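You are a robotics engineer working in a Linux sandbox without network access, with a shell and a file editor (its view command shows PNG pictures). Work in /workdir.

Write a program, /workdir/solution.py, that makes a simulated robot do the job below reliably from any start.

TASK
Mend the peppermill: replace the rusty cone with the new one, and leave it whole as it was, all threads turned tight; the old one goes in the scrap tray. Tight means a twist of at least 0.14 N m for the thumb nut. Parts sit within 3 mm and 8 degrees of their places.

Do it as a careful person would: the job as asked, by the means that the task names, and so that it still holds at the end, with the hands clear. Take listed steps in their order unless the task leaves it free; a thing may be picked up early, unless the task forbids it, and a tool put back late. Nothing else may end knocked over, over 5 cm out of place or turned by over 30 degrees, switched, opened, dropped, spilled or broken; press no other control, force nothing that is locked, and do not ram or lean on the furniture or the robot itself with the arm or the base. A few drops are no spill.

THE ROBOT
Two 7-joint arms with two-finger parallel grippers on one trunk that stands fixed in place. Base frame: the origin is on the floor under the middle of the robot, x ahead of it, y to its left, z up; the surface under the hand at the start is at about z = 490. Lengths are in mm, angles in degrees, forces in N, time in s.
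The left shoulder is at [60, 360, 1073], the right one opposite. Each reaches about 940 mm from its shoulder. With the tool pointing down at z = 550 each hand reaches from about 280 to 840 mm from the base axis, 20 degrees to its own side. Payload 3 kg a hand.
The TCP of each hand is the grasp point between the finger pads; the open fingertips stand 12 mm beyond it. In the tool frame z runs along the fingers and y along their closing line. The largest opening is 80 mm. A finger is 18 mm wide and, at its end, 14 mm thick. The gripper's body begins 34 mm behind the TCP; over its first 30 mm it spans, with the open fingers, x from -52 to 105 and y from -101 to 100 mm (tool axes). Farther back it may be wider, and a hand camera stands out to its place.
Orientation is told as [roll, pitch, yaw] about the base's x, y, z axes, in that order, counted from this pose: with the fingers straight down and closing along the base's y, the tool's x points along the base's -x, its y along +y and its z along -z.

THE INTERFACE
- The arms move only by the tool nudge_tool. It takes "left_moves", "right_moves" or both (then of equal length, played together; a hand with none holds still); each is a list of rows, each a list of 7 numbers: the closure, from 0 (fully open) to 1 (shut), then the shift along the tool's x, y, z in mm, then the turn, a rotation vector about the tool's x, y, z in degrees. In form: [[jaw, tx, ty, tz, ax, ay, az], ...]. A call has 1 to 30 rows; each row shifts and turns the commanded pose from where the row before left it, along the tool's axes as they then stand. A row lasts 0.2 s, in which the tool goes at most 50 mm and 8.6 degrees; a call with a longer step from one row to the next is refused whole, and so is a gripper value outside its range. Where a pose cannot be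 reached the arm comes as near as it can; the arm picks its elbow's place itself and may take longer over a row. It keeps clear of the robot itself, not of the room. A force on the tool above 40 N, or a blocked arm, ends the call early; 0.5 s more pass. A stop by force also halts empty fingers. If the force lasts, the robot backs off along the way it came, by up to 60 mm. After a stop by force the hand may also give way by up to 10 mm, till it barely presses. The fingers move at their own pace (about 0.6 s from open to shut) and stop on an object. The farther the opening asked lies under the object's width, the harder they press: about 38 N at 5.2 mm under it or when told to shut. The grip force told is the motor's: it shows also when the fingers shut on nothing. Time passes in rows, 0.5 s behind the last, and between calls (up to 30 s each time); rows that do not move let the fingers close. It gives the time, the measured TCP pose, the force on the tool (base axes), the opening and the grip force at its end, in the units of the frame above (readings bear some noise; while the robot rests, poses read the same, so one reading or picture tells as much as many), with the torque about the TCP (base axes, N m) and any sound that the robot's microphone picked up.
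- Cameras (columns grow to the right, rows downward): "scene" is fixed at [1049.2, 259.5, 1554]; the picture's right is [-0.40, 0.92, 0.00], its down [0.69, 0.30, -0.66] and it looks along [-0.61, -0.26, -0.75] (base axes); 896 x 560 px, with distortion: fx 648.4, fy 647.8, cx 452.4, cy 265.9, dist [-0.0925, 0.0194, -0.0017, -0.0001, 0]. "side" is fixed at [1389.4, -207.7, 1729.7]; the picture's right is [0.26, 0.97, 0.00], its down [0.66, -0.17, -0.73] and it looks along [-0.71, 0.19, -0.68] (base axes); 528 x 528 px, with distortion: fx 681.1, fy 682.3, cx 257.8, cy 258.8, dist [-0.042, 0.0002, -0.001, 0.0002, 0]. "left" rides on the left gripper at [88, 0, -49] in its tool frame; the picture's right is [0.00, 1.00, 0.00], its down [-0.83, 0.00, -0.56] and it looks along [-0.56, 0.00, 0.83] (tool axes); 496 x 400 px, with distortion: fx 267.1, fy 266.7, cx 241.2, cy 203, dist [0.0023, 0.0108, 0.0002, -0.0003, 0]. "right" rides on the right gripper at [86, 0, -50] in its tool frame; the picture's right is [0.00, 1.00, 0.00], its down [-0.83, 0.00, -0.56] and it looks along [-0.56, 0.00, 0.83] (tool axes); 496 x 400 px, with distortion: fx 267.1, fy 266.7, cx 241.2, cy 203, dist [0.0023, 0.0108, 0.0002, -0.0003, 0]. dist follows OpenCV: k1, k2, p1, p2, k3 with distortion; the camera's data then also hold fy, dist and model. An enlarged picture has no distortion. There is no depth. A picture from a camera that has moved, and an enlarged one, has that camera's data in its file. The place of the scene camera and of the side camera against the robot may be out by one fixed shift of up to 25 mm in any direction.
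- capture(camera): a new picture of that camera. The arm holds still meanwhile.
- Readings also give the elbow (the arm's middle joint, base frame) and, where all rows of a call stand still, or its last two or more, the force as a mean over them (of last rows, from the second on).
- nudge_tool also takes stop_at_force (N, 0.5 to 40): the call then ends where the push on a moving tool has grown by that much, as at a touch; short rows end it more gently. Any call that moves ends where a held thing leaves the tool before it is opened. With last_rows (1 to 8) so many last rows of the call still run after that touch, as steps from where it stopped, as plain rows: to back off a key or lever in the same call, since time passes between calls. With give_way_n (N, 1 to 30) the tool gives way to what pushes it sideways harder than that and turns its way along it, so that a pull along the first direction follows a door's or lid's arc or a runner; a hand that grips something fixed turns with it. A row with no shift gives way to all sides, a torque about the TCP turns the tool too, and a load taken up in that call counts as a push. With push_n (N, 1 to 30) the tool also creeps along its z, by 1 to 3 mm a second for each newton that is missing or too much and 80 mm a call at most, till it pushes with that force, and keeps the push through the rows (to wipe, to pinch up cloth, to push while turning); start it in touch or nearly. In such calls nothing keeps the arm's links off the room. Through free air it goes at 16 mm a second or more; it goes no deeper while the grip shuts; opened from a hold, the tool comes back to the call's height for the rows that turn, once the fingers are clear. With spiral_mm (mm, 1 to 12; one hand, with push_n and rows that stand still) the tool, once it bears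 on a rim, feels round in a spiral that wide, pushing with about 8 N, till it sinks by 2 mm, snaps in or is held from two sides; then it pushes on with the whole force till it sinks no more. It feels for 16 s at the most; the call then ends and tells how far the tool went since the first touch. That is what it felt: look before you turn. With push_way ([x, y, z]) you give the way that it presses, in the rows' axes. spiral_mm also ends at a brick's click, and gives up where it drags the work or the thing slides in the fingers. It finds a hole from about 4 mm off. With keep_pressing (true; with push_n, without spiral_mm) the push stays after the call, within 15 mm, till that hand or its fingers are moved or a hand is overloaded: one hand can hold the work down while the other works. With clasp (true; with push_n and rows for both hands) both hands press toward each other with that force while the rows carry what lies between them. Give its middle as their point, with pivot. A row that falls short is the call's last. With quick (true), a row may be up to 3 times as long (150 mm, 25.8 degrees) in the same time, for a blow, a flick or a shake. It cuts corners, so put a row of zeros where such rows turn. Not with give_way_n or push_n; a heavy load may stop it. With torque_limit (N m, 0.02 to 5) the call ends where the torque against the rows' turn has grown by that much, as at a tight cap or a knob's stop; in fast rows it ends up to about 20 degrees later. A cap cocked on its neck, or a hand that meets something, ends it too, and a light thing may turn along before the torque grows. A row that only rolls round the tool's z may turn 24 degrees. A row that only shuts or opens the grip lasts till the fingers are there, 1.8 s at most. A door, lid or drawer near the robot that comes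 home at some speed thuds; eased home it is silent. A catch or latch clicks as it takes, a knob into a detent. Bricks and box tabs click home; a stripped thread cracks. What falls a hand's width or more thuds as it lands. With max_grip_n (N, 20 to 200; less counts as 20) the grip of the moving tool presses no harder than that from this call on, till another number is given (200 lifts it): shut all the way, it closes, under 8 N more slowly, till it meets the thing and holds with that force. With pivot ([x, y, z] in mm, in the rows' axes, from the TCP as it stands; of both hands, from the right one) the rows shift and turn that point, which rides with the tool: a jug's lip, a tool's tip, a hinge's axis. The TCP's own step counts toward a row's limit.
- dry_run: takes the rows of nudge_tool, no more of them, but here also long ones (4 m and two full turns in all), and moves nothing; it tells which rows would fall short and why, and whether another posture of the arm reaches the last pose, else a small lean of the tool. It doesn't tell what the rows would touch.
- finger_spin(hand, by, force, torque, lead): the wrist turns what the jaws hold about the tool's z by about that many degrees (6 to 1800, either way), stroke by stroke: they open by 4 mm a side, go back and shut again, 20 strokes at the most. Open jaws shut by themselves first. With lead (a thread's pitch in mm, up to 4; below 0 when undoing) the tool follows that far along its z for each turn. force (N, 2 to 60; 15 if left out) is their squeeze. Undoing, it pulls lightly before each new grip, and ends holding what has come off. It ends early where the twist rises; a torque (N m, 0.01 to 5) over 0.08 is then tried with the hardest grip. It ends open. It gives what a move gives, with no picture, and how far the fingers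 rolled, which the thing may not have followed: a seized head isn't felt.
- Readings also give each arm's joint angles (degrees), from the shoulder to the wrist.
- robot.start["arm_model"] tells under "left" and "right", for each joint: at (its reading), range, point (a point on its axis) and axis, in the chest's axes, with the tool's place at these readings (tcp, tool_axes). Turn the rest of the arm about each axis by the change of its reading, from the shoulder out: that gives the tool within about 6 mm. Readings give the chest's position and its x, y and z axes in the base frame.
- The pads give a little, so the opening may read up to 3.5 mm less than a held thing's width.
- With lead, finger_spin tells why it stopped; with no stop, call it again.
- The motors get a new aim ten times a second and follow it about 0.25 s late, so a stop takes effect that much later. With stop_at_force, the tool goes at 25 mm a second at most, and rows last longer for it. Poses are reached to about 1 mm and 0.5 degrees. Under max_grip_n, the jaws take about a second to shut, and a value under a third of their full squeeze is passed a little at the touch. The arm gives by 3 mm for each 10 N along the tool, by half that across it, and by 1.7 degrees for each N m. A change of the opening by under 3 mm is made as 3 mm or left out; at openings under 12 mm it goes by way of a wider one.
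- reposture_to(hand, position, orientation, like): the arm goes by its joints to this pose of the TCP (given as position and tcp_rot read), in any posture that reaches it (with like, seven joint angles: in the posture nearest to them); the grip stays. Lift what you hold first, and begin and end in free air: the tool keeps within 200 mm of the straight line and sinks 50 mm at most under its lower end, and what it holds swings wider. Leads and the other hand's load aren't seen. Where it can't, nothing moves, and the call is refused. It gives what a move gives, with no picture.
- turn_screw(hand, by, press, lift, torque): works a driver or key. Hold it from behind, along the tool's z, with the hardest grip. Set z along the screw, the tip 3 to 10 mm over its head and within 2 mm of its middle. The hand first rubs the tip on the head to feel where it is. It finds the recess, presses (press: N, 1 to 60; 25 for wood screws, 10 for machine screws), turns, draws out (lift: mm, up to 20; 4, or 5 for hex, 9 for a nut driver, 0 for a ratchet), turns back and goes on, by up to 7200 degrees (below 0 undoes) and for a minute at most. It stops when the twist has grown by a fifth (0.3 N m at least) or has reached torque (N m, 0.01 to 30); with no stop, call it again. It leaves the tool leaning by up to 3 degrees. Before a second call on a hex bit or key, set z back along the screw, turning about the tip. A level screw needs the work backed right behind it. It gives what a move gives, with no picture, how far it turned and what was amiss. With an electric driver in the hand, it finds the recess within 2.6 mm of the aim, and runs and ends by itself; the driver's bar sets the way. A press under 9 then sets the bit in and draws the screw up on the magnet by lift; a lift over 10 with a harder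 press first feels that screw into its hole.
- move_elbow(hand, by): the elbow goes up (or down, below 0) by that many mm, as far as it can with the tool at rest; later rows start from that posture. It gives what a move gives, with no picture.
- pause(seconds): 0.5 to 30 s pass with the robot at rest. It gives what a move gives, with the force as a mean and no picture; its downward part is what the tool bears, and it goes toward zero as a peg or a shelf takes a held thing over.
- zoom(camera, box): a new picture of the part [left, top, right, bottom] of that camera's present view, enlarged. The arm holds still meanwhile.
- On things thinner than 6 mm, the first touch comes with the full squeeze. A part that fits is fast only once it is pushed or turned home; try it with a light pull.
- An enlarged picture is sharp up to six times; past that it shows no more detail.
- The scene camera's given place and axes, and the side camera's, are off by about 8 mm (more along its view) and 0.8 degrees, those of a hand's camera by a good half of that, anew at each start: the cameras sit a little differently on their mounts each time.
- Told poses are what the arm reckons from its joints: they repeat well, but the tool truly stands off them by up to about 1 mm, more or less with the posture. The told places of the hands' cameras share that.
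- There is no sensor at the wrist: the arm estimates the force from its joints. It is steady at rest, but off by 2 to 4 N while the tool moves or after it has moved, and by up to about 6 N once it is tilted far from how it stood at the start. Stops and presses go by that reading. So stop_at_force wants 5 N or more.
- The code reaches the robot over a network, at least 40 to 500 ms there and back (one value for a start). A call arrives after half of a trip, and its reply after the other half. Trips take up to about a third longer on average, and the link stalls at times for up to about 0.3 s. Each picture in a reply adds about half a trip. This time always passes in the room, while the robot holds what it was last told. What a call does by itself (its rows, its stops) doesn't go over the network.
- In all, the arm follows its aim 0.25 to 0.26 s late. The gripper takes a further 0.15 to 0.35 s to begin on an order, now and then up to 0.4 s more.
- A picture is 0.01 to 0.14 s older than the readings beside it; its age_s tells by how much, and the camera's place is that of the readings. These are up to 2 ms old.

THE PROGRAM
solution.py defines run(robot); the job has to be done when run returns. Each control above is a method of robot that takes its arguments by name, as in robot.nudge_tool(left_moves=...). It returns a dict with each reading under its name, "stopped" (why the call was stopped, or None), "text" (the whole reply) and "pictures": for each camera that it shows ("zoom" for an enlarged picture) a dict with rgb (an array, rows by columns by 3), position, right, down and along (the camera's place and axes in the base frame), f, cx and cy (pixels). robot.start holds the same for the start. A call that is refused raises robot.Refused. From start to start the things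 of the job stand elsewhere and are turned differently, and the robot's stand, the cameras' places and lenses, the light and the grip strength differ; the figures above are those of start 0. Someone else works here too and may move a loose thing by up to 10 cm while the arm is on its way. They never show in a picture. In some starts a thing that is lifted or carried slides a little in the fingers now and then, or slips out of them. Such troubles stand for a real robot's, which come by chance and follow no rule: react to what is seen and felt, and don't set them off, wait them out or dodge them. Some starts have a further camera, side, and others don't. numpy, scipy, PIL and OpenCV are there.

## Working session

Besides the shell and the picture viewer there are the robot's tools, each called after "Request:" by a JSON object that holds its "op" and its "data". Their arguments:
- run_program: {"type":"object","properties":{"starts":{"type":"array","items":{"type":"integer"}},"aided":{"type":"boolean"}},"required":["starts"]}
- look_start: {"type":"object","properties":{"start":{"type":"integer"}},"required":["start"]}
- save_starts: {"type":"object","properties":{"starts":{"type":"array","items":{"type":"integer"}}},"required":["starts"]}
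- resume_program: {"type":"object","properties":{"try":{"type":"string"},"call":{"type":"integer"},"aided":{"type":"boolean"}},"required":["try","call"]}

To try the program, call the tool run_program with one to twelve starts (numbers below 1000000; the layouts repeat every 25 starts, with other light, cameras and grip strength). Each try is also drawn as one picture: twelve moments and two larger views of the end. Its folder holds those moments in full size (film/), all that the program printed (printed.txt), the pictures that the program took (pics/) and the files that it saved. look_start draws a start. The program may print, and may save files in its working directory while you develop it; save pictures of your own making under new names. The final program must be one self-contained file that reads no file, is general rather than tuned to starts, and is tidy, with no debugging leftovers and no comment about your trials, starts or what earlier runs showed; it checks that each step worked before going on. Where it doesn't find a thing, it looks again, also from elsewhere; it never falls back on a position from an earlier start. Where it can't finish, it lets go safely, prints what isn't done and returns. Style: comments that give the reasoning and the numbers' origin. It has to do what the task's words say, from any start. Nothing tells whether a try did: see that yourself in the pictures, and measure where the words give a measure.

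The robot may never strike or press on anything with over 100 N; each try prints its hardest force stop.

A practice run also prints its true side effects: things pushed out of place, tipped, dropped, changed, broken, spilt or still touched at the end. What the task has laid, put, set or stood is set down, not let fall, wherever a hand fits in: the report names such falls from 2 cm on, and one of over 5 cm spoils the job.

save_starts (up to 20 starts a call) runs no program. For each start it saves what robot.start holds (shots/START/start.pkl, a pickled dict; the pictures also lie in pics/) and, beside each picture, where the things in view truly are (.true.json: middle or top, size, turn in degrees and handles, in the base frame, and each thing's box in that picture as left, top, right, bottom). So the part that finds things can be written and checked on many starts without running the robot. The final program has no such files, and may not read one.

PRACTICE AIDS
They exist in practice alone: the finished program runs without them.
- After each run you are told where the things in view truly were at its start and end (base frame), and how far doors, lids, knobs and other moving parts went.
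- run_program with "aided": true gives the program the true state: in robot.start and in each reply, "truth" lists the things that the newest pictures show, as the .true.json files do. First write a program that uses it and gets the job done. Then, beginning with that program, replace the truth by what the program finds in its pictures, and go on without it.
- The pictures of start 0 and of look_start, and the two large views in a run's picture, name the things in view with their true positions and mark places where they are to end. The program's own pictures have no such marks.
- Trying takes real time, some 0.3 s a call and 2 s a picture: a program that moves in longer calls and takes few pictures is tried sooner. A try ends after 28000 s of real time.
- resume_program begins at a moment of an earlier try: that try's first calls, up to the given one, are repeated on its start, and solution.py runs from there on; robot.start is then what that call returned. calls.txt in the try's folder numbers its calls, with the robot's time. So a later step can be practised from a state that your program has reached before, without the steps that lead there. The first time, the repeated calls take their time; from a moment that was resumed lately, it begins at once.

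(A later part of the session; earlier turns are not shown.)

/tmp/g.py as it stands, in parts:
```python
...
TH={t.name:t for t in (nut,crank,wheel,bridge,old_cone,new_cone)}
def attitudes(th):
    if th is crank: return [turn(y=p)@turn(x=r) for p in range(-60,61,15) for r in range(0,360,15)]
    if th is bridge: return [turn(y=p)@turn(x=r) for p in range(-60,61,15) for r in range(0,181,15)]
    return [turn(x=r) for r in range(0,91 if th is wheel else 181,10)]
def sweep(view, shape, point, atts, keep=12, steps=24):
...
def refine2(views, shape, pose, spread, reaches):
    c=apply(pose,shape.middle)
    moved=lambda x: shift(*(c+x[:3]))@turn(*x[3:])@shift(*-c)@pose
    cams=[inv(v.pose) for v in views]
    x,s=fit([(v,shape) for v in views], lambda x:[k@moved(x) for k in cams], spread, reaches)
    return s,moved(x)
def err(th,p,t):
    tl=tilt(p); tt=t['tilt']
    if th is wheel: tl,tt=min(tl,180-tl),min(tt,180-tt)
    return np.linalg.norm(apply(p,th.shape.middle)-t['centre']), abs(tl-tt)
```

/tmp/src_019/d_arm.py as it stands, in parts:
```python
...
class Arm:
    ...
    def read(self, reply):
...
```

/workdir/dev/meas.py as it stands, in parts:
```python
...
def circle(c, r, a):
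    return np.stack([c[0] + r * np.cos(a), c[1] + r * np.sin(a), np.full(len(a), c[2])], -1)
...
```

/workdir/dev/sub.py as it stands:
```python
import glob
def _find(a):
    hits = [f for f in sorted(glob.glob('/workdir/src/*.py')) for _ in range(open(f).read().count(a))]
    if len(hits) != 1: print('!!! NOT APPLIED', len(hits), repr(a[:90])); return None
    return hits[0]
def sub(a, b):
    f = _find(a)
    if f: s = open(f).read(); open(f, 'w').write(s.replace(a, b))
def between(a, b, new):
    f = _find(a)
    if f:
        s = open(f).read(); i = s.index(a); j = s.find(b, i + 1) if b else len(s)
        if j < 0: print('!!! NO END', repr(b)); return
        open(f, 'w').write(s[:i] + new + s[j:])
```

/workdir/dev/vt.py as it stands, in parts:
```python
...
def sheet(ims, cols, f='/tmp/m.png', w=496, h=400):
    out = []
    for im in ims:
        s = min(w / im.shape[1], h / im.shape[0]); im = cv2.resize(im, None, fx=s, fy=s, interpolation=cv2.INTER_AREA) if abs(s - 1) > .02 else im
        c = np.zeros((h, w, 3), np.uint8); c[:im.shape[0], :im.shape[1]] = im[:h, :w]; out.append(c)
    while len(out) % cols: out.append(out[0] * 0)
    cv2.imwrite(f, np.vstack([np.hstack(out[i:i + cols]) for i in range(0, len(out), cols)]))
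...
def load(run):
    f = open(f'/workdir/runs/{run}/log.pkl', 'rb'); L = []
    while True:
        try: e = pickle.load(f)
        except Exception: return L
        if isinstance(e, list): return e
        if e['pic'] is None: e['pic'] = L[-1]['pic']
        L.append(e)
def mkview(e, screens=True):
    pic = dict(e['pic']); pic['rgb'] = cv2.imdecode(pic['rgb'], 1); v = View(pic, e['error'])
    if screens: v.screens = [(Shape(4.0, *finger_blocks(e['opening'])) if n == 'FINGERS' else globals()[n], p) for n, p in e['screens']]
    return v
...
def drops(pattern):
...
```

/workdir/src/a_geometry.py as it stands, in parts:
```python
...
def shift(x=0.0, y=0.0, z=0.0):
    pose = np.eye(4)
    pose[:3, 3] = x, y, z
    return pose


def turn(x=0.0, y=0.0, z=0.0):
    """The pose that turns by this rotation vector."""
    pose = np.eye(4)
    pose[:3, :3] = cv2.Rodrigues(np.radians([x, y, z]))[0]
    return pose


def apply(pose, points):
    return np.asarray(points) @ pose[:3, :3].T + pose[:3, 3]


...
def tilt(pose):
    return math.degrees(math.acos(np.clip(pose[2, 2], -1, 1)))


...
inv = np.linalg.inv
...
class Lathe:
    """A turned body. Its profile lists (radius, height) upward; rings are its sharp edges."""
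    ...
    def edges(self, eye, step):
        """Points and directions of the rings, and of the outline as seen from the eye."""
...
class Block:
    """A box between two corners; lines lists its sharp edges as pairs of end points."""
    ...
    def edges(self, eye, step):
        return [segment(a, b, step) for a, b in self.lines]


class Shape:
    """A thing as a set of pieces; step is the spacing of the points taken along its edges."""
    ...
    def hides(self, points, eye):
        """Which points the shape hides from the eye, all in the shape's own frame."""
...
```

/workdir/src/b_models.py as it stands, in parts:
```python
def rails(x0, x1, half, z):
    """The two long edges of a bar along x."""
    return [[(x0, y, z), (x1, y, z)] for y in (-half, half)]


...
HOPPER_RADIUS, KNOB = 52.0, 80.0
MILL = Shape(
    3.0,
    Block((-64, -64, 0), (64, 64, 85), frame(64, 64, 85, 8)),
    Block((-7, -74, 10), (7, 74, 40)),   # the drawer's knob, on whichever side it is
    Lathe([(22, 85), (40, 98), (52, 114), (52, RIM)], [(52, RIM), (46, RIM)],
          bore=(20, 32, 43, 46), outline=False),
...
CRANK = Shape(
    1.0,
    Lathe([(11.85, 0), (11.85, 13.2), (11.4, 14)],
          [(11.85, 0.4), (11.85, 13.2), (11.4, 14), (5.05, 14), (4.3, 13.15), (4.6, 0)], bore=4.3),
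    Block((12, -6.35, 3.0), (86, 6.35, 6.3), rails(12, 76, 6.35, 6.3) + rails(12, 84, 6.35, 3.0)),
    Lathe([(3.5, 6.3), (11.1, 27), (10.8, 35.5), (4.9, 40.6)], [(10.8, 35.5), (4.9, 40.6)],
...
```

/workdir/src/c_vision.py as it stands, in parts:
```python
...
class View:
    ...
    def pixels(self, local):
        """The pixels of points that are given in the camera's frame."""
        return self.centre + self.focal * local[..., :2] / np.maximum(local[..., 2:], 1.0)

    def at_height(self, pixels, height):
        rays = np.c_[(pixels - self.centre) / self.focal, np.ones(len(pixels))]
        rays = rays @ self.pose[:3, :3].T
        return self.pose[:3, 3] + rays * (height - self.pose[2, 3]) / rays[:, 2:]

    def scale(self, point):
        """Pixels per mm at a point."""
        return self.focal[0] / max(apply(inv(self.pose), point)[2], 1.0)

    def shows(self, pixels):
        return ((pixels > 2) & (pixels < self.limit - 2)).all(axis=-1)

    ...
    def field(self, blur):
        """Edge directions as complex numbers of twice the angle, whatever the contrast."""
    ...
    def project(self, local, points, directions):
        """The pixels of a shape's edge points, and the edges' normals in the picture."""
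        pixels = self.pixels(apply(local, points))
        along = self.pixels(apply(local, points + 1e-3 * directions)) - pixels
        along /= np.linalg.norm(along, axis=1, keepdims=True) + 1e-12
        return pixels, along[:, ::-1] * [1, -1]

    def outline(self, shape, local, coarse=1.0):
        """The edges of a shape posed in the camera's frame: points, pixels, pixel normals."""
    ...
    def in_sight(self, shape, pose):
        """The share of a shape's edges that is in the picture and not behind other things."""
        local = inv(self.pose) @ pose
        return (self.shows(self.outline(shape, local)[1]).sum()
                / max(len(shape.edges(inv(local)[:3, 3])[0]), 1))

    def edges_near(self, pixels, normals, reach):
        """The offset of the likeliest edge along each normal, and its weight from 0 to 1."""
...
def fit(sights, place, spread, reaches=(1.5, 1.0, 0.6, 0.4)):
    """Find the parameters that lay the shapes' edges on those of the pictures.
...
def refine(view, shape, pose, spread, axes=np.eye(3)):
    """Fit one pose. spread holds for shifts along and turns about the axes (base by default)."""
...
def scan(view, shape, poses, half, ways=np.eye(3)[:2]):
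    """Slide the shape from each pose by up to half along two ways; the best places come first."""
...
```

View /tmp/m.png

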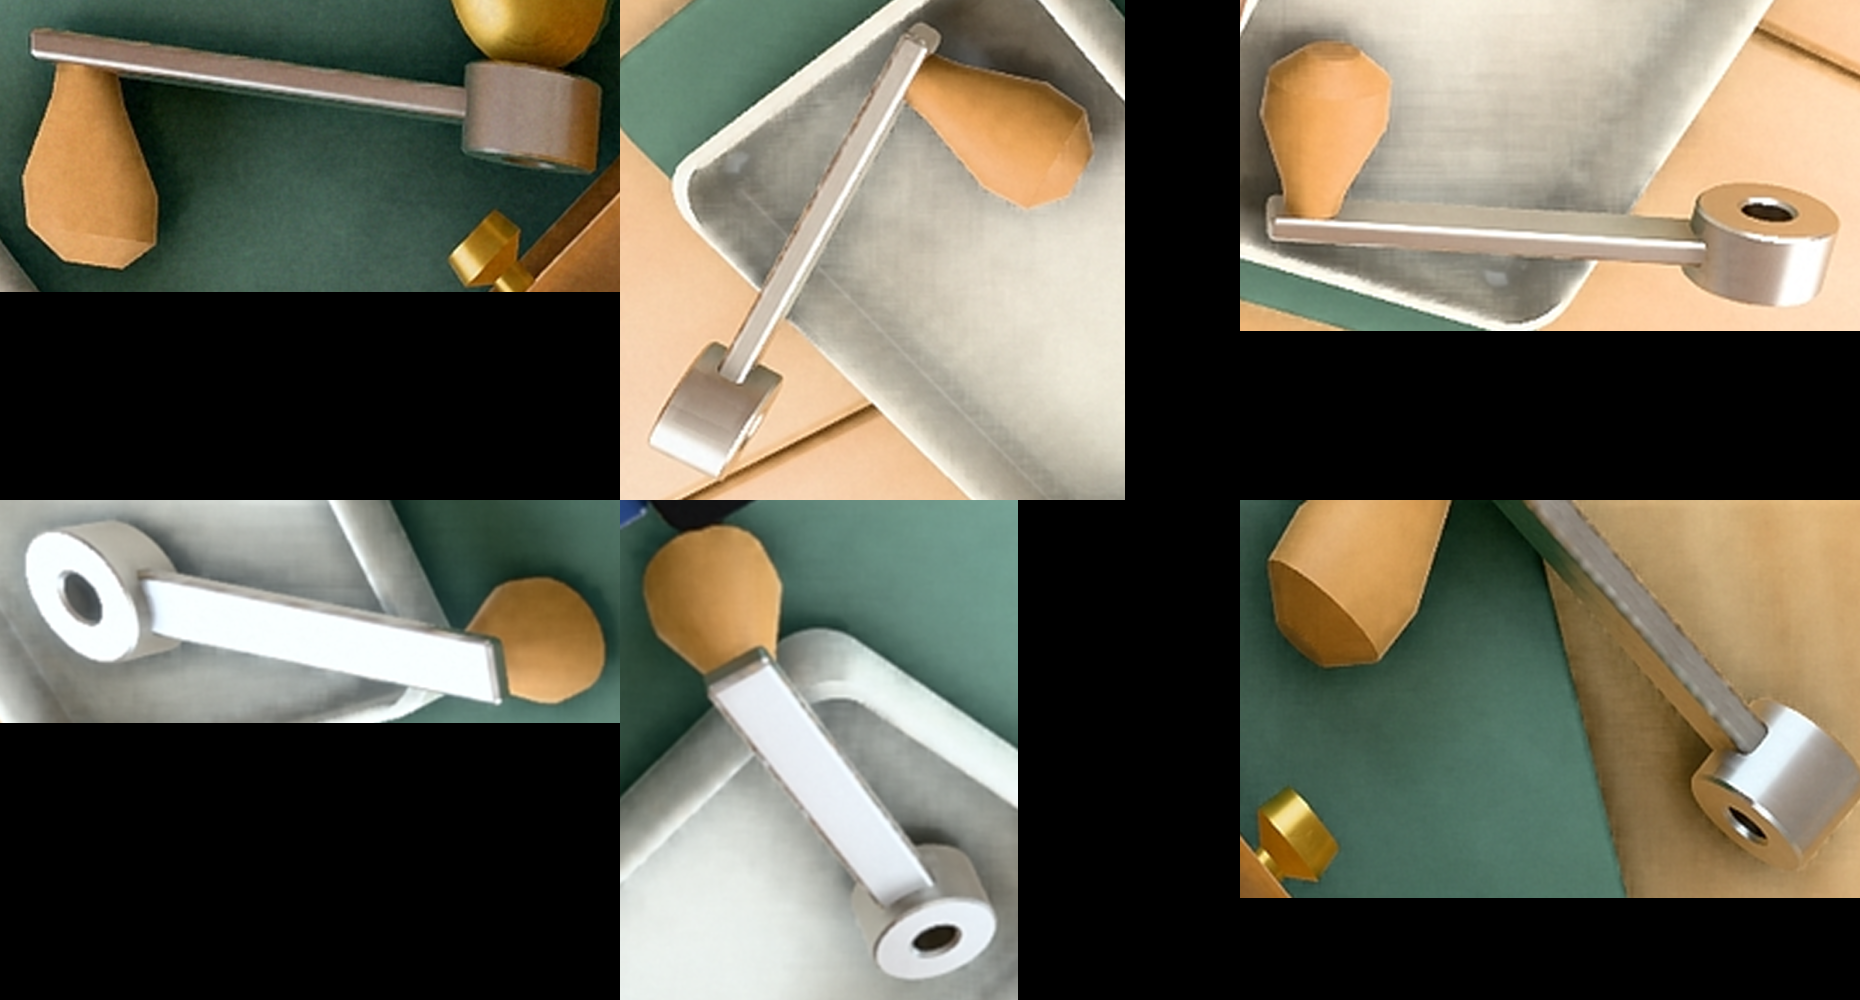

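```bash
cd /workdir && cat > /tmp/a.py <<'EOF'
exec(open('/tmp/g.py').read())
D=drops('021_*'); C=pickle.load(open('/tmp/C.pkl','rb')); S=[]
for i,ks,q in C:
    if i==1: continue
    V=[mkview(p) for p in D[i]['pics'] if p['margin'] not in (1000,100)]; S.append([[V[k] for k in ks],q])
P=dict(hr=11.85,z0=2.5,z1=7.5,w=6.1,end=86.5,K=80.,r0=5.2,r1=6.2,h1=14.,r2=11.1,h2=27.,r3=10.8,h3=35.,r4=4.9,h4=40.6,bev=0.0)
def make(p):
    g=lambda k:p[k]
    return Shape(1.0,
      Lathe([(g('hr'),0),(g('hr'),13.2),(11.4,14)],[(g('hr'),0.4),(g('hr'),13.2),(11.4,14),(5.05,14),(4.3,13.15),(4.6,0)],bore=4.3),
      Block((12,-g('w'),g('z0')),(g('end'),g('w'),g('z1')), rails(12,g('end')-1,g('w'),g('z1'))+rails(12,g('end')-1,g('w'),g('z0'))+[[(g('end'),-5,z),(g('end'),5,z)] for z in (g('z0'),g('z1'))]),
      Lathe([(g('r0'),g('z1')),(g('r1'),g('h1')),(g('r2'),g('h2')),(g('r3'),g('h3')),(g('r4'),g('h4'))],[(g('r3'),g('h3')),(g('r4'),g('h4'))],at=(g('K'),0)))
def score(sh,sig):
    t=0
    for V,q in S:
        for v in V:
            Pn,uv,n=v.outline(sh,inv(v.pose)@q); s=v.scale(apply(q,sh.middle))
            off,w=v.edges_near(uv,n,max(2*sig*s,1.6)); t+=np.mean(w*np.exp(-(off/s/sig)**2))
    return t/sum(len(V) for V,q in S)
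for it,sig in enumerate((1.0,.8,.6,.5,.4,.4,.35)):
    sh=make(P)
    for e in S: s,e[1]=refine2(e[0],sh,e[1],[3,3,3,5,5,5],(2,1.5,1,.6,.4)); print('%.2f/%.0f'%(s,tilt(e[1])),end=' ')
    for k in P:
        if k=='bev': continue
        c=[(score(make({**P,k:P[k]+d}),sig)-1e-4*abs(d),P[k]+d) for d in np.array([-2,-1,-.5,0,.5,1,2])*sig*(1.5 if k[0]=='h' and k!='hr' else .7)]
        P[k]=max(c)[1]
    print({k:round(float(v),2) for k,v in P.items()},flush=True)
ims=[]; sh=make(P)
for V,q in S[:3]:
    for v in V[:2]:
        px=v.pixels(apply(inv(v.pose)@q,CRANK.points)); lo=np.maximum(px.min(0)-10,0).astype(int); hi=(px.max(0)+10).astype(int)
        im=cv2.resize(v.rgb[:,:,::-1],None,fx=3,fy=3,interpolation=cv2.INTER_CUBIC)
        Pn,uv,n=v.outline(sh,inv(v.pose)@q)
        for u in uv: cv2.circle(im,tuple(np.round((u*3+1)*8).astype(int).tolist()),8,(0,0,255),-1,cv2.LINE_AA,3)
        ims.append(im[lo[1]*3:hi[1]*3,lo[0]*3:hi[0]*3])
sheet(ims,3,w=620,h=500)
EOF
python3 /tmp/a.py
```

```text
0.32/80 0.49/93 0.51/166 0.36/78 0.58/7 {'hr': 11.85, 'z0': 3.9, 'z1': 7.5, 'w': 6.1, 'end': 86.5, 'K': 80.0, 'r0': 5.2, 'r1': 6.55, 'h1': 14.0, 'r2': 11.45, 'h2': 27.0, 'r3': 10.8, 'h3': 34.25, 'r4': 3.5, 'h4': 39.85, 'bev': 0.0}
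0.50/79 0.67/93 0.67/166 0.41/79 0.60/6 {'hr': 11.85, 'z0': 3.9, 'z1': 7.22, 'w': 6.1, 'end': 86.78, 'K': 80.0, 'r0': 4.92, 'r1': 6.55, 'h1': 14.0, 'r2': 11.45, 'h2': 26.4, 'r3': 10.8, 'h3': 34.85, 'r4': 4.62, 'h4': 39.85, 'bev': 0.0}
0.58/78 0.68/93 0.68/166 0.48/78 0.61/7 {'hr': 11.85, 'z0': 3.9, 'z1': 7.22, 'w': 6.1, 'end': 86.78, 'K': 80.0, 'r0': 4.71, 'r1': 6.55, 'h1': 14.0, 'r2': 11.45, 'h2': 26.85, 'r3': 10.8, 'h3': 34.85, 'r4': 4.62, 'h4': 39.85, 'bev': 0.0}
0.58/78 0.69/93 0.67/166 0.49/78 0.61/7 {'hr': 12.03, 'z0': 3.9, 'z1': 7.22, 'w': 6.1, 'end': 87.13, 'K': 80.0, 'r0': 4.54, 'r1': 6.55, 'h1': 14.0, 'r2': 11.45, 'h2': 26.85, 'r3': 10.8, 'h3': 34.85, 'r4': 4.79, 'h4': 39.85, 'bev': 0.0}
0.59/78 0.68/93 0.68/166 0.48/78 0.63/7 {'hr': 12.03, 'z0': 4.04, 'z1': 7.22, 'w': 6.1, 'end': 86.99, 'K': 80.0, 'r0': 4.4, 'r1': 6.55, 'h1': 14.0, 'r2': 11.45, 'h2': 26.85, 'r3': 10.8, 'h3': 34.85, 'r4': 4.79, 'h4': 39.85, 'bev': 0.0}
0.58/78 0.66/93 0.68/166 0.48/78 0.64/7 {'hr': 12.03, 'z0': 4.04, 'z1': 7.22, 'w': 6.1, 'end': 86.99, 'K': 80.0, 'r0': 4.54, 'r1': 6.55, 'h1': 14.0, 'r2': 11.45, 'h2': 26.85, 'r3': 10.8, 'h3': 34.85, 'r4': 4.79, 'h4': 39.85, 'bev': 0.0}
0.58/78 0.66/93 0.68/166 0.48/78 0.63/7 {'hr': 12.03, 'z0': 4.04, 'z1': 7.22, 'w': 6.1, 'end': 86.99, 'K': 80.0, 'r0': 4.54, 'r1': 6.55, 'h1': 14.26, 'r2': 11.57, 'h2': 26.85, 'r3': 10.8, 'h3': 34.85, 'r4': 4.79, 'h4': 39.85, 'bev': 0.0}
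```

View /tmp/m.png

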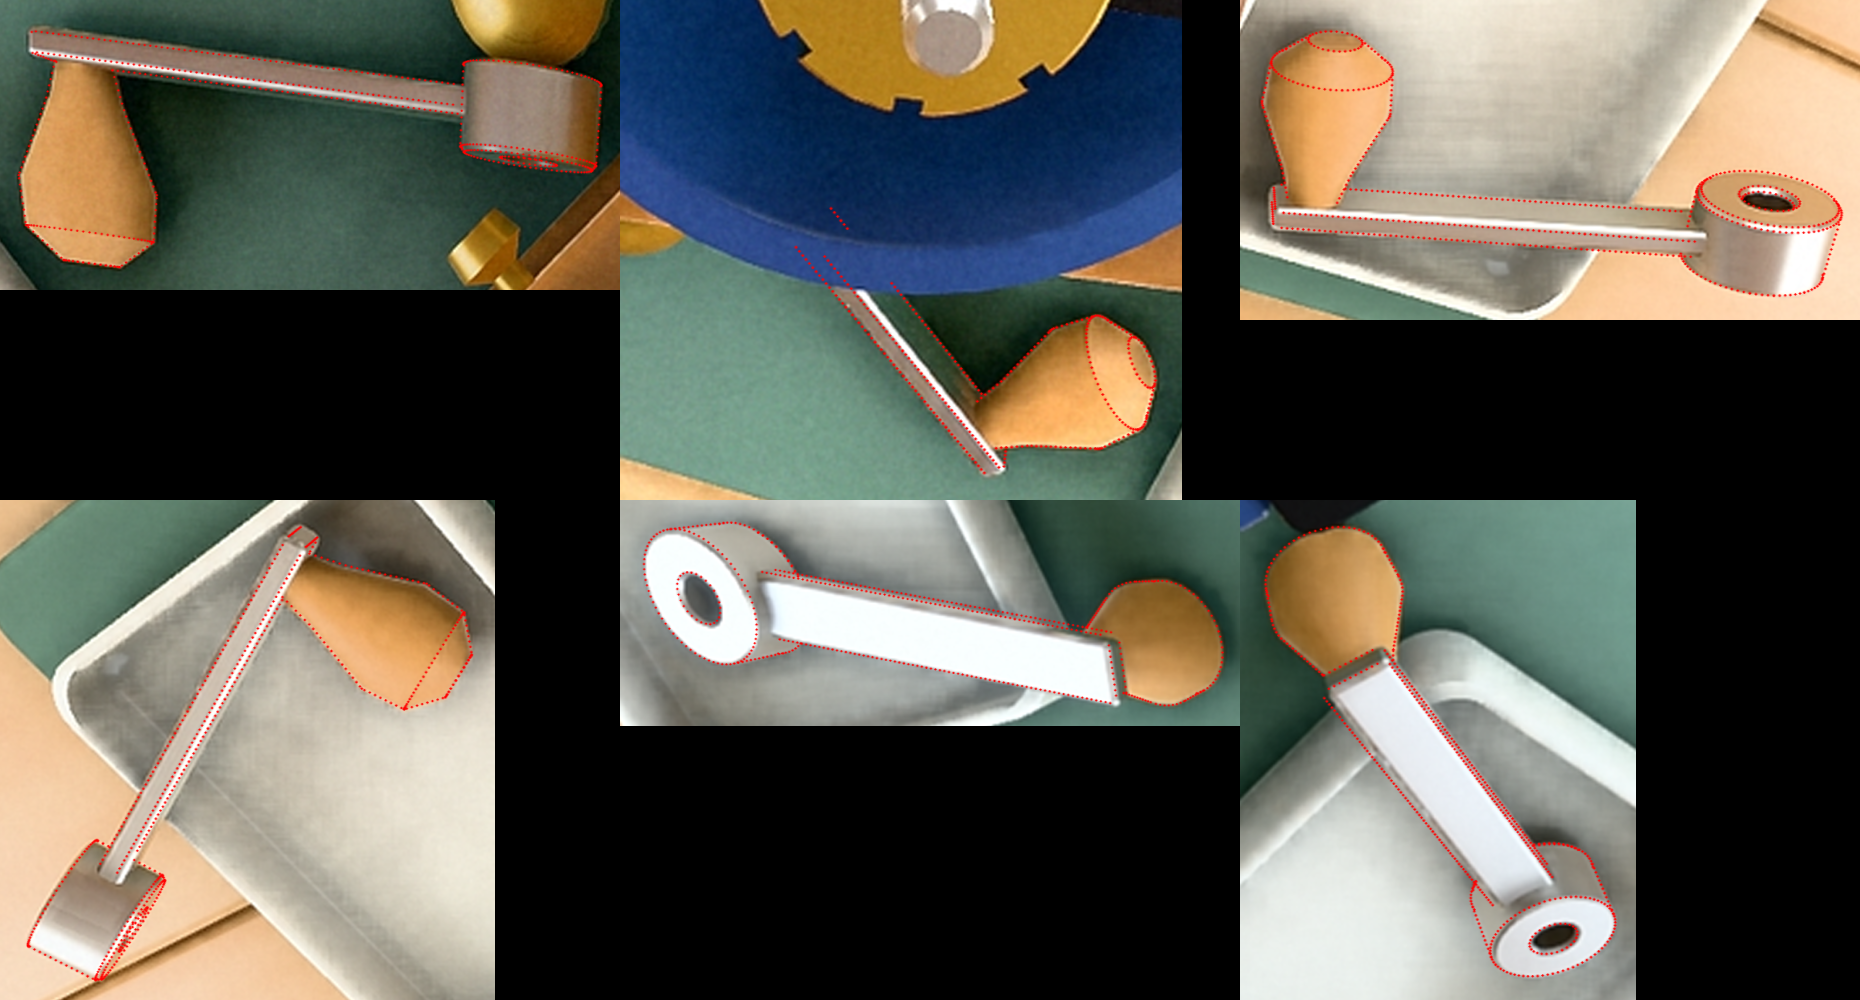

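```bash
cd /workdir && cat > /tmp/e.py <<'EOF'
exec(open('/workdir/dev/sub.py').read())
between("CRANK = Shape(", "NUT = Shape(", '''CRANK = Shape(
    1.0,
    Lathe([(11.9, 0), (11.9, 13.2), (11.4, 14)],
          [(11.9, 0.4), (11.9, 13.2), (11.4, 14), (5.05, 14), (4.3, 13.15), (4.6, 0)], bore=4.3),
    Block((12, -6.1, 4.0), (87, 6.1, 7.2), rails(12, 86, 6.1, 4.0) + rails(12, 86, 6.1, 7.2)),
    Lathe([(4.5, 7.2), (6.5, 14), (11.5, 26.9), (10.8, 34.9), (4.8, 39.9)],
          [(10.8, 34.9), (4.8, 39.9)], at=(KNOB, 0)))
''')
EOF
python3 /tmp/e.py; cat > /tmp/a.py <<'EOF'
exec(open('/workdir/dev/vt.py').read())
import collections
R=collections.defaultdict(list)
for run in ['018_start%d'%k for k in (20,21,22,24,25,26,27,28,29,30,31,32)]:
    for e in load(run):
        if e['shape'] in ('CRANK','BRIDGE') and e['share']>0.3 and e['tag']!='see_lying':
            v=mkview(e); sh=globals()[e['shape']]
            if e['tag']=='see_on_spindle': v.screens=[s for s in v.screens if s[0] is not sh]
            s,p=refine(v,sh,e['pose'],[.3,.3,1,2,2,2])
            R[e['shape'],e['tag']].append((e['share'],s,*(p[:3,3]-e['pose'][:3,3]),tilt(e['pose']),tilt(p)))
        if e['shape']=='MILL' and e['tag']=='see_mill':
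            v=mkview(e); s,p=refine(v,MILL,e['pose'],[3,3,.3,.05,.05,5])
            R['MILL',e['tag']].append((e['share'],s,*(p[:3,3]-e['pose'][:3,3]),0,0))
for k,a in R.items(): a=np.array(a); print(k,len(a),'mean',a.mean(0),'min',a[:,:2].min(0),'sd',a[:,2:5].std(0))
EOF
python3 /tmp/a.py
```

```text
Traceback (most recent call last):
  File "/tmp/a.py", line 5, in <module>
    for e in load(run):
             ~~~~^^^^^
  File "<string>", line 28, in load
FileNotFoundError: [Errno 2] No such file or directory: '/workdir/runs/018_start25/log.pkl'
```

```bash
cd /workdir && ls runs/*/log.pkl | tr '\n' ' '; sed -i "s/for run in .*/for run in [f.split('\/')[-2] for f in glob.glob('\/workdir\/runs\/01[78]*\/log.pkl')]:/" /tmp/a.py; python3 /tmp/a.py
```

```text
runs/009_start0/log.pkl runs/009_start3/log.pkl runs/011_start0/log.pkl runs/011_start10/log.pkl runs/011_start4/log.pkl runs/012_start0/log.pkl runs/012_start3/log.pkl runs/013_start0/log.pkl runs/013_start10/log.pkl runs/013_start8/log.pkl runs/014_start0/log.pkl runs/014_start10/log.pkl runs/014_start8/log.pkl runs/015_start0/log.pkl runs/015_start10/log.pkl runs/015_start8/log.pkl runs/016_start0/log.pkl runs/016_start1/log.pkl runs/016_start2/log.pkl runs/016_start4/log.pkl runs/016_start6/log.pkl runs/016_start8/log.pkl runs/017_start11/log.pkl runs/017_start12/log.pkl runs/017_start13/log.pkl runs/017_start14/log.pkl runs/017_start15/log.pkl runs/017_start17/log.pkl runs/017_start18/log.pkl runs/017_start19/log.pkl runs/017_start23/log.pkl runs/017_start5/log.pkl runs/017_start7/log.pkl runs/017_start9/log.pkl runs/018_start20/log.pkl runs/018_start21/log.pkl runs/018_start22/log.pkl runs/018_start24/log.pkl runs/018_start26/log.pkl runs/018_start27/log.pkl runs/018_start29/log.pkl runs/018_start32/log.pkl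 runs/020_start0/log.pkl runs/021_start0/log.pkl runs/021_start1/log.pkl runs/021_start11/log.pkl runs/021_start12/log.pkl runs/021_start13/log.pkl runs/021_start2/log.pkl runs/021_start3/log.pkl runs/021_start5/log.pkl runs/021_start6/log.pkl runs/021_start7/log.pkl runs/021_start8/log.pkl runs/021_start9/log.pkl ('MILL', 'see_mill') 706 mean [ 0.73  0.75  0.01 -0.    0.    0.    0.  ] min [0.52 0.53] sd [0.03 0.04 0.05]
('BRIDGE', 'see_on_spindle') 21 mean [0.57 0.6  0.01 0.   0.11 0.22 1.42] min [0.43 0.46] sd [0.1  0.1  0.47]
('CRANK', 'see_on_spindle') 94 mean [ 0.58  0.61  0.03 -0.04  0.38  1.84  1.79] min [0.33 0.41] sd [0.1  0.06 0.27]
('CRANK', 'tight') 37 mean [ 0.52  0.57  0.04  0.03 -0.02  2.3   2.71] min [0.37 0.46] sd [0.05 0.06 0.09]
('CRANK', 'see_hold') 37 mean [ 0.54  0.57  0.03 -0.01  0.05  3.1   2.86] min [0.4  0.46] sd [0.04 0.04 0.05]
('BRIDGE', 'tight') 36 mean [ 0.75  0.76  0.01 -0.07 -0.07  0.34  0.47] min [0.59 0.59] sd [0.06 0.11 0.07]
('BRIDGE', 'see_hold') 36 mean [ 0.76  0.76 -0.01 -0.    0.    0.43  0.52] min [0.62 0.61] sd [0.02 0.03 0.02]
('BRIDGE', 'see_close') 23 mean [ 0.8   0.79  0.01 -0.01 -0.06  0.37  0.39] min [0.71 0.69] sd [0.03 0.03 0.09]
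('CRANK', 'see_close') 26 mean [ 0.7   0.73 -0.07 -0.03  0.12  5.67  5.18] min [0.5 0.5] sd [0.1  0.05 0.17]
```

```bash
cd /workdir && cat > /tmp/g2.py <<'EOF'
exec(open('/tmp/g.py').read())
DIV=0.2
def world_atts(th):
    if th is crank: return [turn(z=y)@turn(y=p)@turn(x=r) for y in range(0,360,8) for p in (-15,0,15) for r in range(0,360,30)]
    if th is bridge: return [turn(z=y)@turn(y=p)@turn(x=r) for y in range(0,180,8) for p in (-15,0,15) for r in range(0,360,30)]
    return [turn(z=y)@turn(x=r) for r in range(0,91 if th is wheel else 181,15) for y in np.linspace(0,360,max(1,round(24*math.sin(math.radians(r)))),endpoint=False)]
def distinct(poses,shape,n):
    out=[]
    for p in poses:
        if all(np.linalg.norm(apply(p,shape.middle)-apply(q,shape.middle))>shape.size/6 or p[:3,2]@q[:3,2]<0.9 or (shape.size>40 and p[:3,0]@q[:3,0]<.95) for q in out):
            out.append(p)
            if len(out)>=n: break
    return out
def lateral(v,th,p,t):
    a=v.pixels(apply(inv(v.pose),[apply(p,th.shape.middle),t['centre']])); return np.linalg.norm(a[0]-a[1])/v.scale(np.array(t['centre']))
EOF
cat > /tmp/a.py <<'EOF'
exec(open('/tmp/g2.py').read())
mode=sys.argv[1]
D=drops('021_*'); rng=np.random.default_rng(0); ok=n=0; T=0
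for i,e in enumerate(D):
    th=TH[e['part']]; t=e['truth']; c=np.array(t['centre']); out=[]
    if i in (2,32): continue
    for p in [p for p in e['pics'] if p['margin'] not in (1000,100)]:
        v=mkview(p); h=c[2]+rng.uniform(-8,8); d=rng.uniform(-.5,.5,2)
        ball=c+th.shape.size*.8*np.array([[1,0,0],[-1,0,0],[0,1,0],[0,-1,0]])
        if not v.shows(v.pixels(apply(inv(v.pose),ball))).all(): continue
        cam=inv(e['mill'])@v.pose
        if c[2]<850 and MILL.hides(apply(inv(e['mill']),np.vstack([[c],ball])),cam[:3,3]).sum()>1: continue
        point=v.at_height(v.pixels(apply(inv(v.pose),[c])),h)[0]+np.r_[d*th.shape.size,0]
        t0=time.time()
        if mode=='sweep': H=[q for s,q in sweep(v,th.shape,point,attitudes(th))]
        else:
            sc=v.screens; v.screens=[]
            H=distinct(scan(v,th.shape,[shift(*point)@a@shift(*-th.shape.middle) for a in world_atts(th)],th.shape.size),th.shape,12); v.screens=sc
        R=[refine2([v],th.shape,q,[8,8,8,10,10,10],(3,2,1.5,1,.6,.4)) for q in H]
        R=sorted([(s*min(1,v.in_sight(th.shape,q)/.6),q) for s,q in R],key=lambda r:-r[0]); T+=time.time()-t0
        good=[k for k,(s,q) in enumerate(R) if lateral(v,th,q,t)<4 and err(th,q,t)[1]<15]
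        out.append('%.2f'%R[0][0]+('*' if good[:1]==[0] else '(%d:%.2f)'%(good[0],R[good[0]][0]) if good else '-')); n+=1; ok+=good[:1]==[0]
    print(i,e['part'][-6:],t['tilt'],*out,flush=True)
print(mode,ok,n,'%.0fs'%T)
EOF
(python3 /tmp/a.py sweep > /tmp/o1.txt 2>&1 &) ; timeout 560 python3 /tmp/a.py scan > /tmp/o2.txt 2>&1; paste /tmp/o1.txt /tmp/o2.txt | column -t -s $'\t'
```

```text
bash: column: command not found
```

```bash
paste /tmp/o1.txt /tmp/o2.txt | expand -t 60
```

```text
0 mb nut 90 0.90* 0.74*                                     0 mb nut 90 0.90* 0.58(11:0.27)
1 crank 85                                                  1 crank 85
3 crank 78 0.56(10:0.24)                                    3 crank 78 0.46-
4  wheel 24 0.66* 0.76*                                     4  wheel 24 0.63* 0.75*
5 bridge 23 0.53- 0.61*                                     5 bridge 23 0.56- 0.47-
6 y cone 104 0.65*                                          6 y cone 104 0.65*
7 mb nut 0 0.52(4:0.44) 0.89*                               7 mb nut 0 0.63(6:0.40) 0.89*
8 crank 81 0.58*                                            8 crank 81 0.64*
9  wheel 86 0.61* 0.56*                                     9  wheel 86 0.64- 0.75(2:0.61)
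10 bridge 176 0.54* 0.70* 0.58*                             10 bridge 176 0.54* 0.71* 0.57*
11 mb nut 0 0.77* 0.90*                                     11 mb nut 0 0.76* 0.89*
12 crank 7 0.58* 0.63* 0.70*                                12 crank 7 0.58* 0.63* 0.32-
13 crank 78 0.34-                                           
14  wheel 33 0.74* 0.75* 0.77*                              
15 mb nut 0 0.98* 0.87*                                     
16 crank 78 0.71*                                           
17  wheel 28 0.60* 0.73*                                    
18 bridge 0 0.62(4:0.58) 0.66* 0.68*                        
19 mb nut 0 0.78* 0.91*                                     
20 crank 165 0.41* 0.64*                                    
21  wheel 180 0.73* 0.72*                                   
22 bridge 7 0.68* 0.69*                                     
23 y cone 104 0.72* 0.80*                                   
24 mb nut 161 0.75(1:0.70) 0.92(2:0.86)                     
25 crank 94 0.50* 0.50(5:0.36)                              
26  wheel 146 0.72* 0.76* 0.78*                             
27  wheel 0 0.64* 0.70*                                     
28 bridge 0 0.73* 0.66* 0.77*                               
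29 mb nut 0 0.93* 0.82* 0.83(5:0.78)                        
30 crank 78 0.52(1:0.48)                                    
31  wheel 29 0.56* 0.70*                                    
33 bridge 0 0.75* 0.78*                                     
34 y cone 66 0.83* 0.79* 0.77*                              
sweep 56 66 158s                                            
```

```bash
cd /workdir && cat > /tmp/g3.py <<'EOF'
exec(open('/workdir/dev/vt.py').read())
from numpy.lib.stride_tricks import sliding_window_view
TH={t.name:t for t in (nut,crank,wheel,bridge,old_cone,new_cone,tray)}
def attitudes(yaws, pitches, rolls):
    return [turn(z=y) @ turn(y=p) @ turn(x=r) for y, p, r in itertools.product(yaws, pitches, rolls)]
ATT={nut:attitudes(range(0,360,20),[0],range(5,180,15)), wheel:attitudes(range(0,360,15),[0],range(0,91,15)),
     crank:attitudes(range(0,360,6),(-12,0,12),range(-80,280,20)), bridge:attitudes(range(0,180,6),(-24,-12,0,12,24),range(0,360,30)),
     tray:attitudes(range(0,180,4),[0],[0])}
ATT[old_cone]=ATT[new_cone]=attitudes(range(0,360,12),[0],range(0,136,15))
BL=0.5; POW=0.5; DI=0.7; EX=2; BIAS=0.1; DIV=0.2; STEPS=24; KEEP=12
def sweep(view, shape, point, attitudes, half):
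    camera, cell = inv(view.pose), shape.size / STEPS
    slack = math.ceil(half / cell)
    ticks = np.arange(-slack - 2 * STEPS, slack + 2 * STEPS + 1) * cell
    ground = point + np.stack(np.meshgrid(ticks, ticks, [0.0], indexing='ij'), -1)[:, :, 0]
    spots = view.pixels(apply(camera, ground)).astype(np.float32) + 1
    px = cell * view.scale(point)
    disc = cv2.getStructuringElement(cv2.MORPH_ELLIPSE, (2 * round(DI * px) + 1,) * 2)
    layers = []
    for b in range(12):
        r = np.maximum((view.field(1.0) * np.exp(-2j * np.pi * b / 12)).real, 0).astype(np.float32) ** EX
        layers.append(cv2.remap(cv2.GaussianBlur(cv2.dilate(r, disc), (0, 0), BL * px), spots, None, cv2.INTER_LINEAR))
    windows = sliding_window_view(np.array(layers), (2 * slack + 1,) * 2, axis=(1, 2))
    hits = []
    for attitude in attitudes:
        pose = shift(*point) @ attitude @ shift(*-shape.middle)
        local = camera @ pose
        pixels, normals = view.project(local, *shape.edges(inv(local)[:3, 3], 1.5 * cell / shape.step))
        i, j = np.clip((view.at_height(pixels, point[2]) - point)[:, :2].T / cell + 2 * STEPS + .5, 0, 4 * STEPS).astype(int)
        b = np.round(np.arctan2(normals[:, 1], normals[:, 0]) * 12 / np.pi).astype(int) % 12
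        _, u = np.unique((b // 2 * 999 + i // 2) * 999 + j // 2, return_index=True); b, i, j = b[u], i[u], j[u]
        w = (np.bincount(b)[b] ** -DIV).astype(np.float32)
        score = (np.tensordot(w, windows[b, i, j], 1) - BIAS * w.sum()) / w.sum() ** POW
        k = np.unravel_index(score.argmax(), score.shape)
        hits.append((score[k], shift(*((np.array(k) - slack) * cell)) @ pose))
    hits.sort(key=lambda h: -h[0]); out = []
    probes = np.array([shape.middle, shape.middle + [0, 0, shape.size]] + ([shape.middle + [shape.size, 0, 0]] if shape.size > 40 else []))
    for s, p in hits:
        if all(np.linalg.norm(apply(p, probes) - apply(q, probes), axis=1).max() > 0.4 * shape.size for q in out):
            out.append(p)
            if len(out) >= KEEP: break
    return out
def refine2(views, shape, pose, spread, reaches):
    c=apply(pose,shape.middle)
    moved=lambda x: shift(*(c+x[:3]))@turn(*x[3:])@shift(*-c)@pose
    cams=[inv(v.pose) for v in views]
    x,s=fit([(v,shape) for v in views], lambda x:[k@moved(x) for k in cams], spread, reaches)
    return s,moved(x)
def err(th,p,t):
    tl=tilt(p); tt=t['tilt']
    if th is wheel: tl,tt=min(tl,180-tl),min(tt,180-tt)
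    return np.linalg.norm(apply(p,th.shape.middle)-t['centre']), abs(tl-tt)
def lateral(v,th,p,t):
    a=v.pixels(apply(inv(v.pose),[apply(p,th.shape.middle),t['centre']])); return np.linalg.norm(a[0]-a[1])/v.scale(np.array(t['centre']))
def triangulate(views, th, point, half):
    shape=th.shape; hits=[]; single=[]
    for a,b in itertools.permutations(views):
        for pose in sweep(a,shape,point,ATT[th],half):
            s,pose=refine2([a],shape,pose,[8,8,8,10,10,10],(3,2,1.5,1,.6)); single.append(s)
            ray=apply(pose,shape.middle)-a.pose[:3,3]; ray/=np.linalg.norm(ray)
            for pose in scan(b,shape,[pose],25,np.array([ray,0*ray])):
                s,pose=refine2(views,shape,pose,[4,4,4,10,10,10],(3,2,1.5,1,.6,.4))
                hits.append((s,min(v.in_sight(shape,pose) for v in views),pose))
    return sorted(hits,key=lambda h:-h[0]*min(1,h[1]/.5))
EOF
cat > /tmp/a.py <<'EOF'
exec(open('/tmp/g3.py').read())
D=drops('021_*'); rng=np.random.default_rng(0)
for i,e in enumerate(D):
    if i%2!=int(sys.argv[1]): continue
    th=TH[e['part']]; t=e['truth']; c=np.array(t['centre']); V=[]
    if i in (2,32): continue
    for p in [p for p in e['pics'] if p['margin'] not in (1000,100)]:
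        v=mkview(p); ball=c+th.shape.size*.7*np.array([[0,0,0],[1,0,0],[-1,0,0],[0,1,0],[0,-1,0]])
        ok=v.shows(v.pixels(apply(inv(v.pose),ball)))
        if c[2]<850: ok&=~MILL.hides(apply(inv(e['mill']),ball),(inv(e['mill'])@v.pose)[:3,3])
        V.append((ok.sum(),v))
    V.sort(key=lambda a:-a[0]); t0=time.time()
    H=triangulate([v for _,v in V[:2]],th,c+np.r_[rng.uniform(-.3,.3,2)*th.shape.size,rng.uniform(-12,12)],th.shape.size)
    good=[k for k,(s,w,q) in enumerate(H) if err(th,q,t)[0]<5 and err(th,q,t)[1]<15]
    bad=[k for k in range(len(H)) if k not in good]
    f=lambda ks: '#%d %.2f vis %.2f err %.1f/%.0f'%(ks[0],*H[ks[0]][:2],*err(th,H[ks[0]][2],t)) if ks else '-'
    print(i,e['part'][-6:],t['tilt'],[int(a[0]) for a in V[:2]],'GOOD',f(good),'  BAD',f(bad),'%.0fs'%(time.time()-t0),flush=True)
EOF
export OMP_NUM_THREADS=1 OPENBLAS_NUM_THREADS=1; (timeout 560 python3 /tmp/a.py 0 > /tmp/o1.txt 2>&1 &) ; timeout 560 python3 /tmp/a.py 1 > /tmp/o2.txt 2>&1; sleep 15; sort -n /tmp/o1.txt /tmp/o2.txt
```

```text
0 mb nut 90 [5, 5] GOOD #0 0.79 vis 0.86 err 1.7/0   BAD #3 0.49 vis 0.76 err 6.0/0 5s
1 crank 85 [4, 3] GOOD #0 0.54 vis 0.80 err 2.3/0   BAD #2 0.34 vis 0.76 err 7.8/38 18s
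3 crank 78 [5, 1] GOOD -   BAD #0 0.25 vis 0.50 err 42.2/17 19s
4  wheel 24 [5, 4] GOOD #0 0.71 vis 0.87 err 3.0/0   BAD #4 0.36 vis 0.92 err 3.4/64 5s
5 bridge 23 [5, 5] GOOD #5 0.32 vis 0.98 err 3.2/3   BAD #0 0.41 vis 0.76 err 49.0/17 14s
6 y cone 104 [5, 0] GOOD -   BAD #0 0.08 vis 0.00 err 35.0/30 3s
7 mb nut 0 [5, 4] GOOD #0 0.80 vis 0.40 err 2.5/0   BAD #5 0.47 vis 0.48 err 2.8/62 5s
8 crank 81 [5, 4] GOOD #0 0.39 vis 0.65 err 1.8/0   BAD #1 0.34 vis 0.68 err 25.1/16 20s
9  wheel 86 [5, 4] GOOD #0 0.60 vis 0.50 err 2.3/0   BAD #3 0.37 vis 0.92 err 5.6/3 4s
10 bridge 176 [5, 5] GOOD #0 0.54 vis 0.96 err 1.2/1   BAD #6 0.37 vis 0.98 err 7.6/166 14s
11 mb nut 0 [5, 5] GOOD #0 0.83 vis 0.87 err 2.6/0   BAD #6 0.46 vis 0.90 err 2.4/67 5s
12 crank 7 [5, 5] GOOD #0 0.60 vis 0.99 err 2.1/0   BAD #6 0.47 vis 0.98 err 26.6/164 19s
13 crank 78 [4, 3] GOOD #0 0.49 vis 0.62 err 2.9/2   BAD #1 0.21 vis 0.57 err 9.9/32 15s
14  wheel 33 [5, 5] GOOD #0 0.66 vis 0.74 err 0.9/1   BAD #3 0.43 vis 0.60 err 5.0/18 4s
15 mb nut 0 [5, 5] GOOD #0 0.86 vis 1.00 err 2.4/0   BAD #7 0.67 vis 1.00 err 3.8/179 5s
16 crank 78 [5, 4] GOOD #0 0.57 vis 0.63 err 1.5/0   BAD #2 0.32 vis 0.63 err 29.0/18 17s
17  wheel 28 [5, 5] GOOD #0 0.67 vis 1.00 err 2.1/0   BAD #2 0.38 vis 1.00 err 1.9/48 5s
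18 bridge 0 [5, 5] GOOD #0 0.62 vis 0.99 err 1.4/1   BAD #5 0.51 vis 0.96 err 5.2/174 13s
19 mb nut 0 [5, 5] GOOD #0 0.80 vis 0.88 err 2.4/0   BAD #3 0.68 vis 0.85 err 3.1/180 5s
20 crank 165 [5, 5] GOOD #0 0.67 vis 1.00 err 2.5/1   BAD #4 0.41 vis 0.77 err 41.8/10 17s
21  wheel 180 [5, 5] GOOD #0 0.66 vis 1.00 err 3.2/1   BAD #6 0.38 vis 1.00 err 3.4/32 5s
22 bridge 7 [5, 5] GOOD #0 0.67 vis 1.00 err 2.8/0   BAD #4 0.48 vis 1.00 err 3.5/146 14s
23 y cone 104 [5, 5] GOOD #0 0.76 vis 0.69 err 1.8/0   BAD #4 0.32 vis 0.89 err 11.6/38 4s
24 mb nut 161 [5, 5] GOOD #2 0.79 vis 1.00 err 4.0/0   BAD #0 0.86 vis 1.00 err 9.3/142 5s
25 crank 94 [5, 5] GOOD #0 0.68 vis 1.00 err 2.3/1   BAD #2 0.44 vis 0.97 err 7.8/3 18s
26  wheel 146 [5, 5] GOOD #0 0.64 vis 0.80 err 1.6/0   BAD #4 0.41 vis 0.65 err 3.4/23 5s
27  wheel 0 [5, 5] GOOD #0 0.48 vis 0.88 err 4.2/1   BAD #8 0.37 vis 0.92 err 2.9/54 6s
28 bridge 0 [5, 5] GOOD #0 0.65 vis 0.98 err 2.3/1   BAD #5 0.55 vis 0.95 err 4.0/175 14s
29 mb nut 0 [5, 5] GOOD #0 0.55 vis 0.98 err 3.3/5   BAD #7 0.44 vis 1.00 err 3.1/179 5s
31  wheel 29 [5, 5] GOOD #0 0.45 vis 1.00 err 4.9/1   BAD #3 0.29 vis 1.00 err 16.6/56 5s
33 bridge 0 [5, 5] GOOD #0 0.69 vis 0.98 err 4.0/1   BAD #4 0.60 vis 0.97 err 4.3/149 15s
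```

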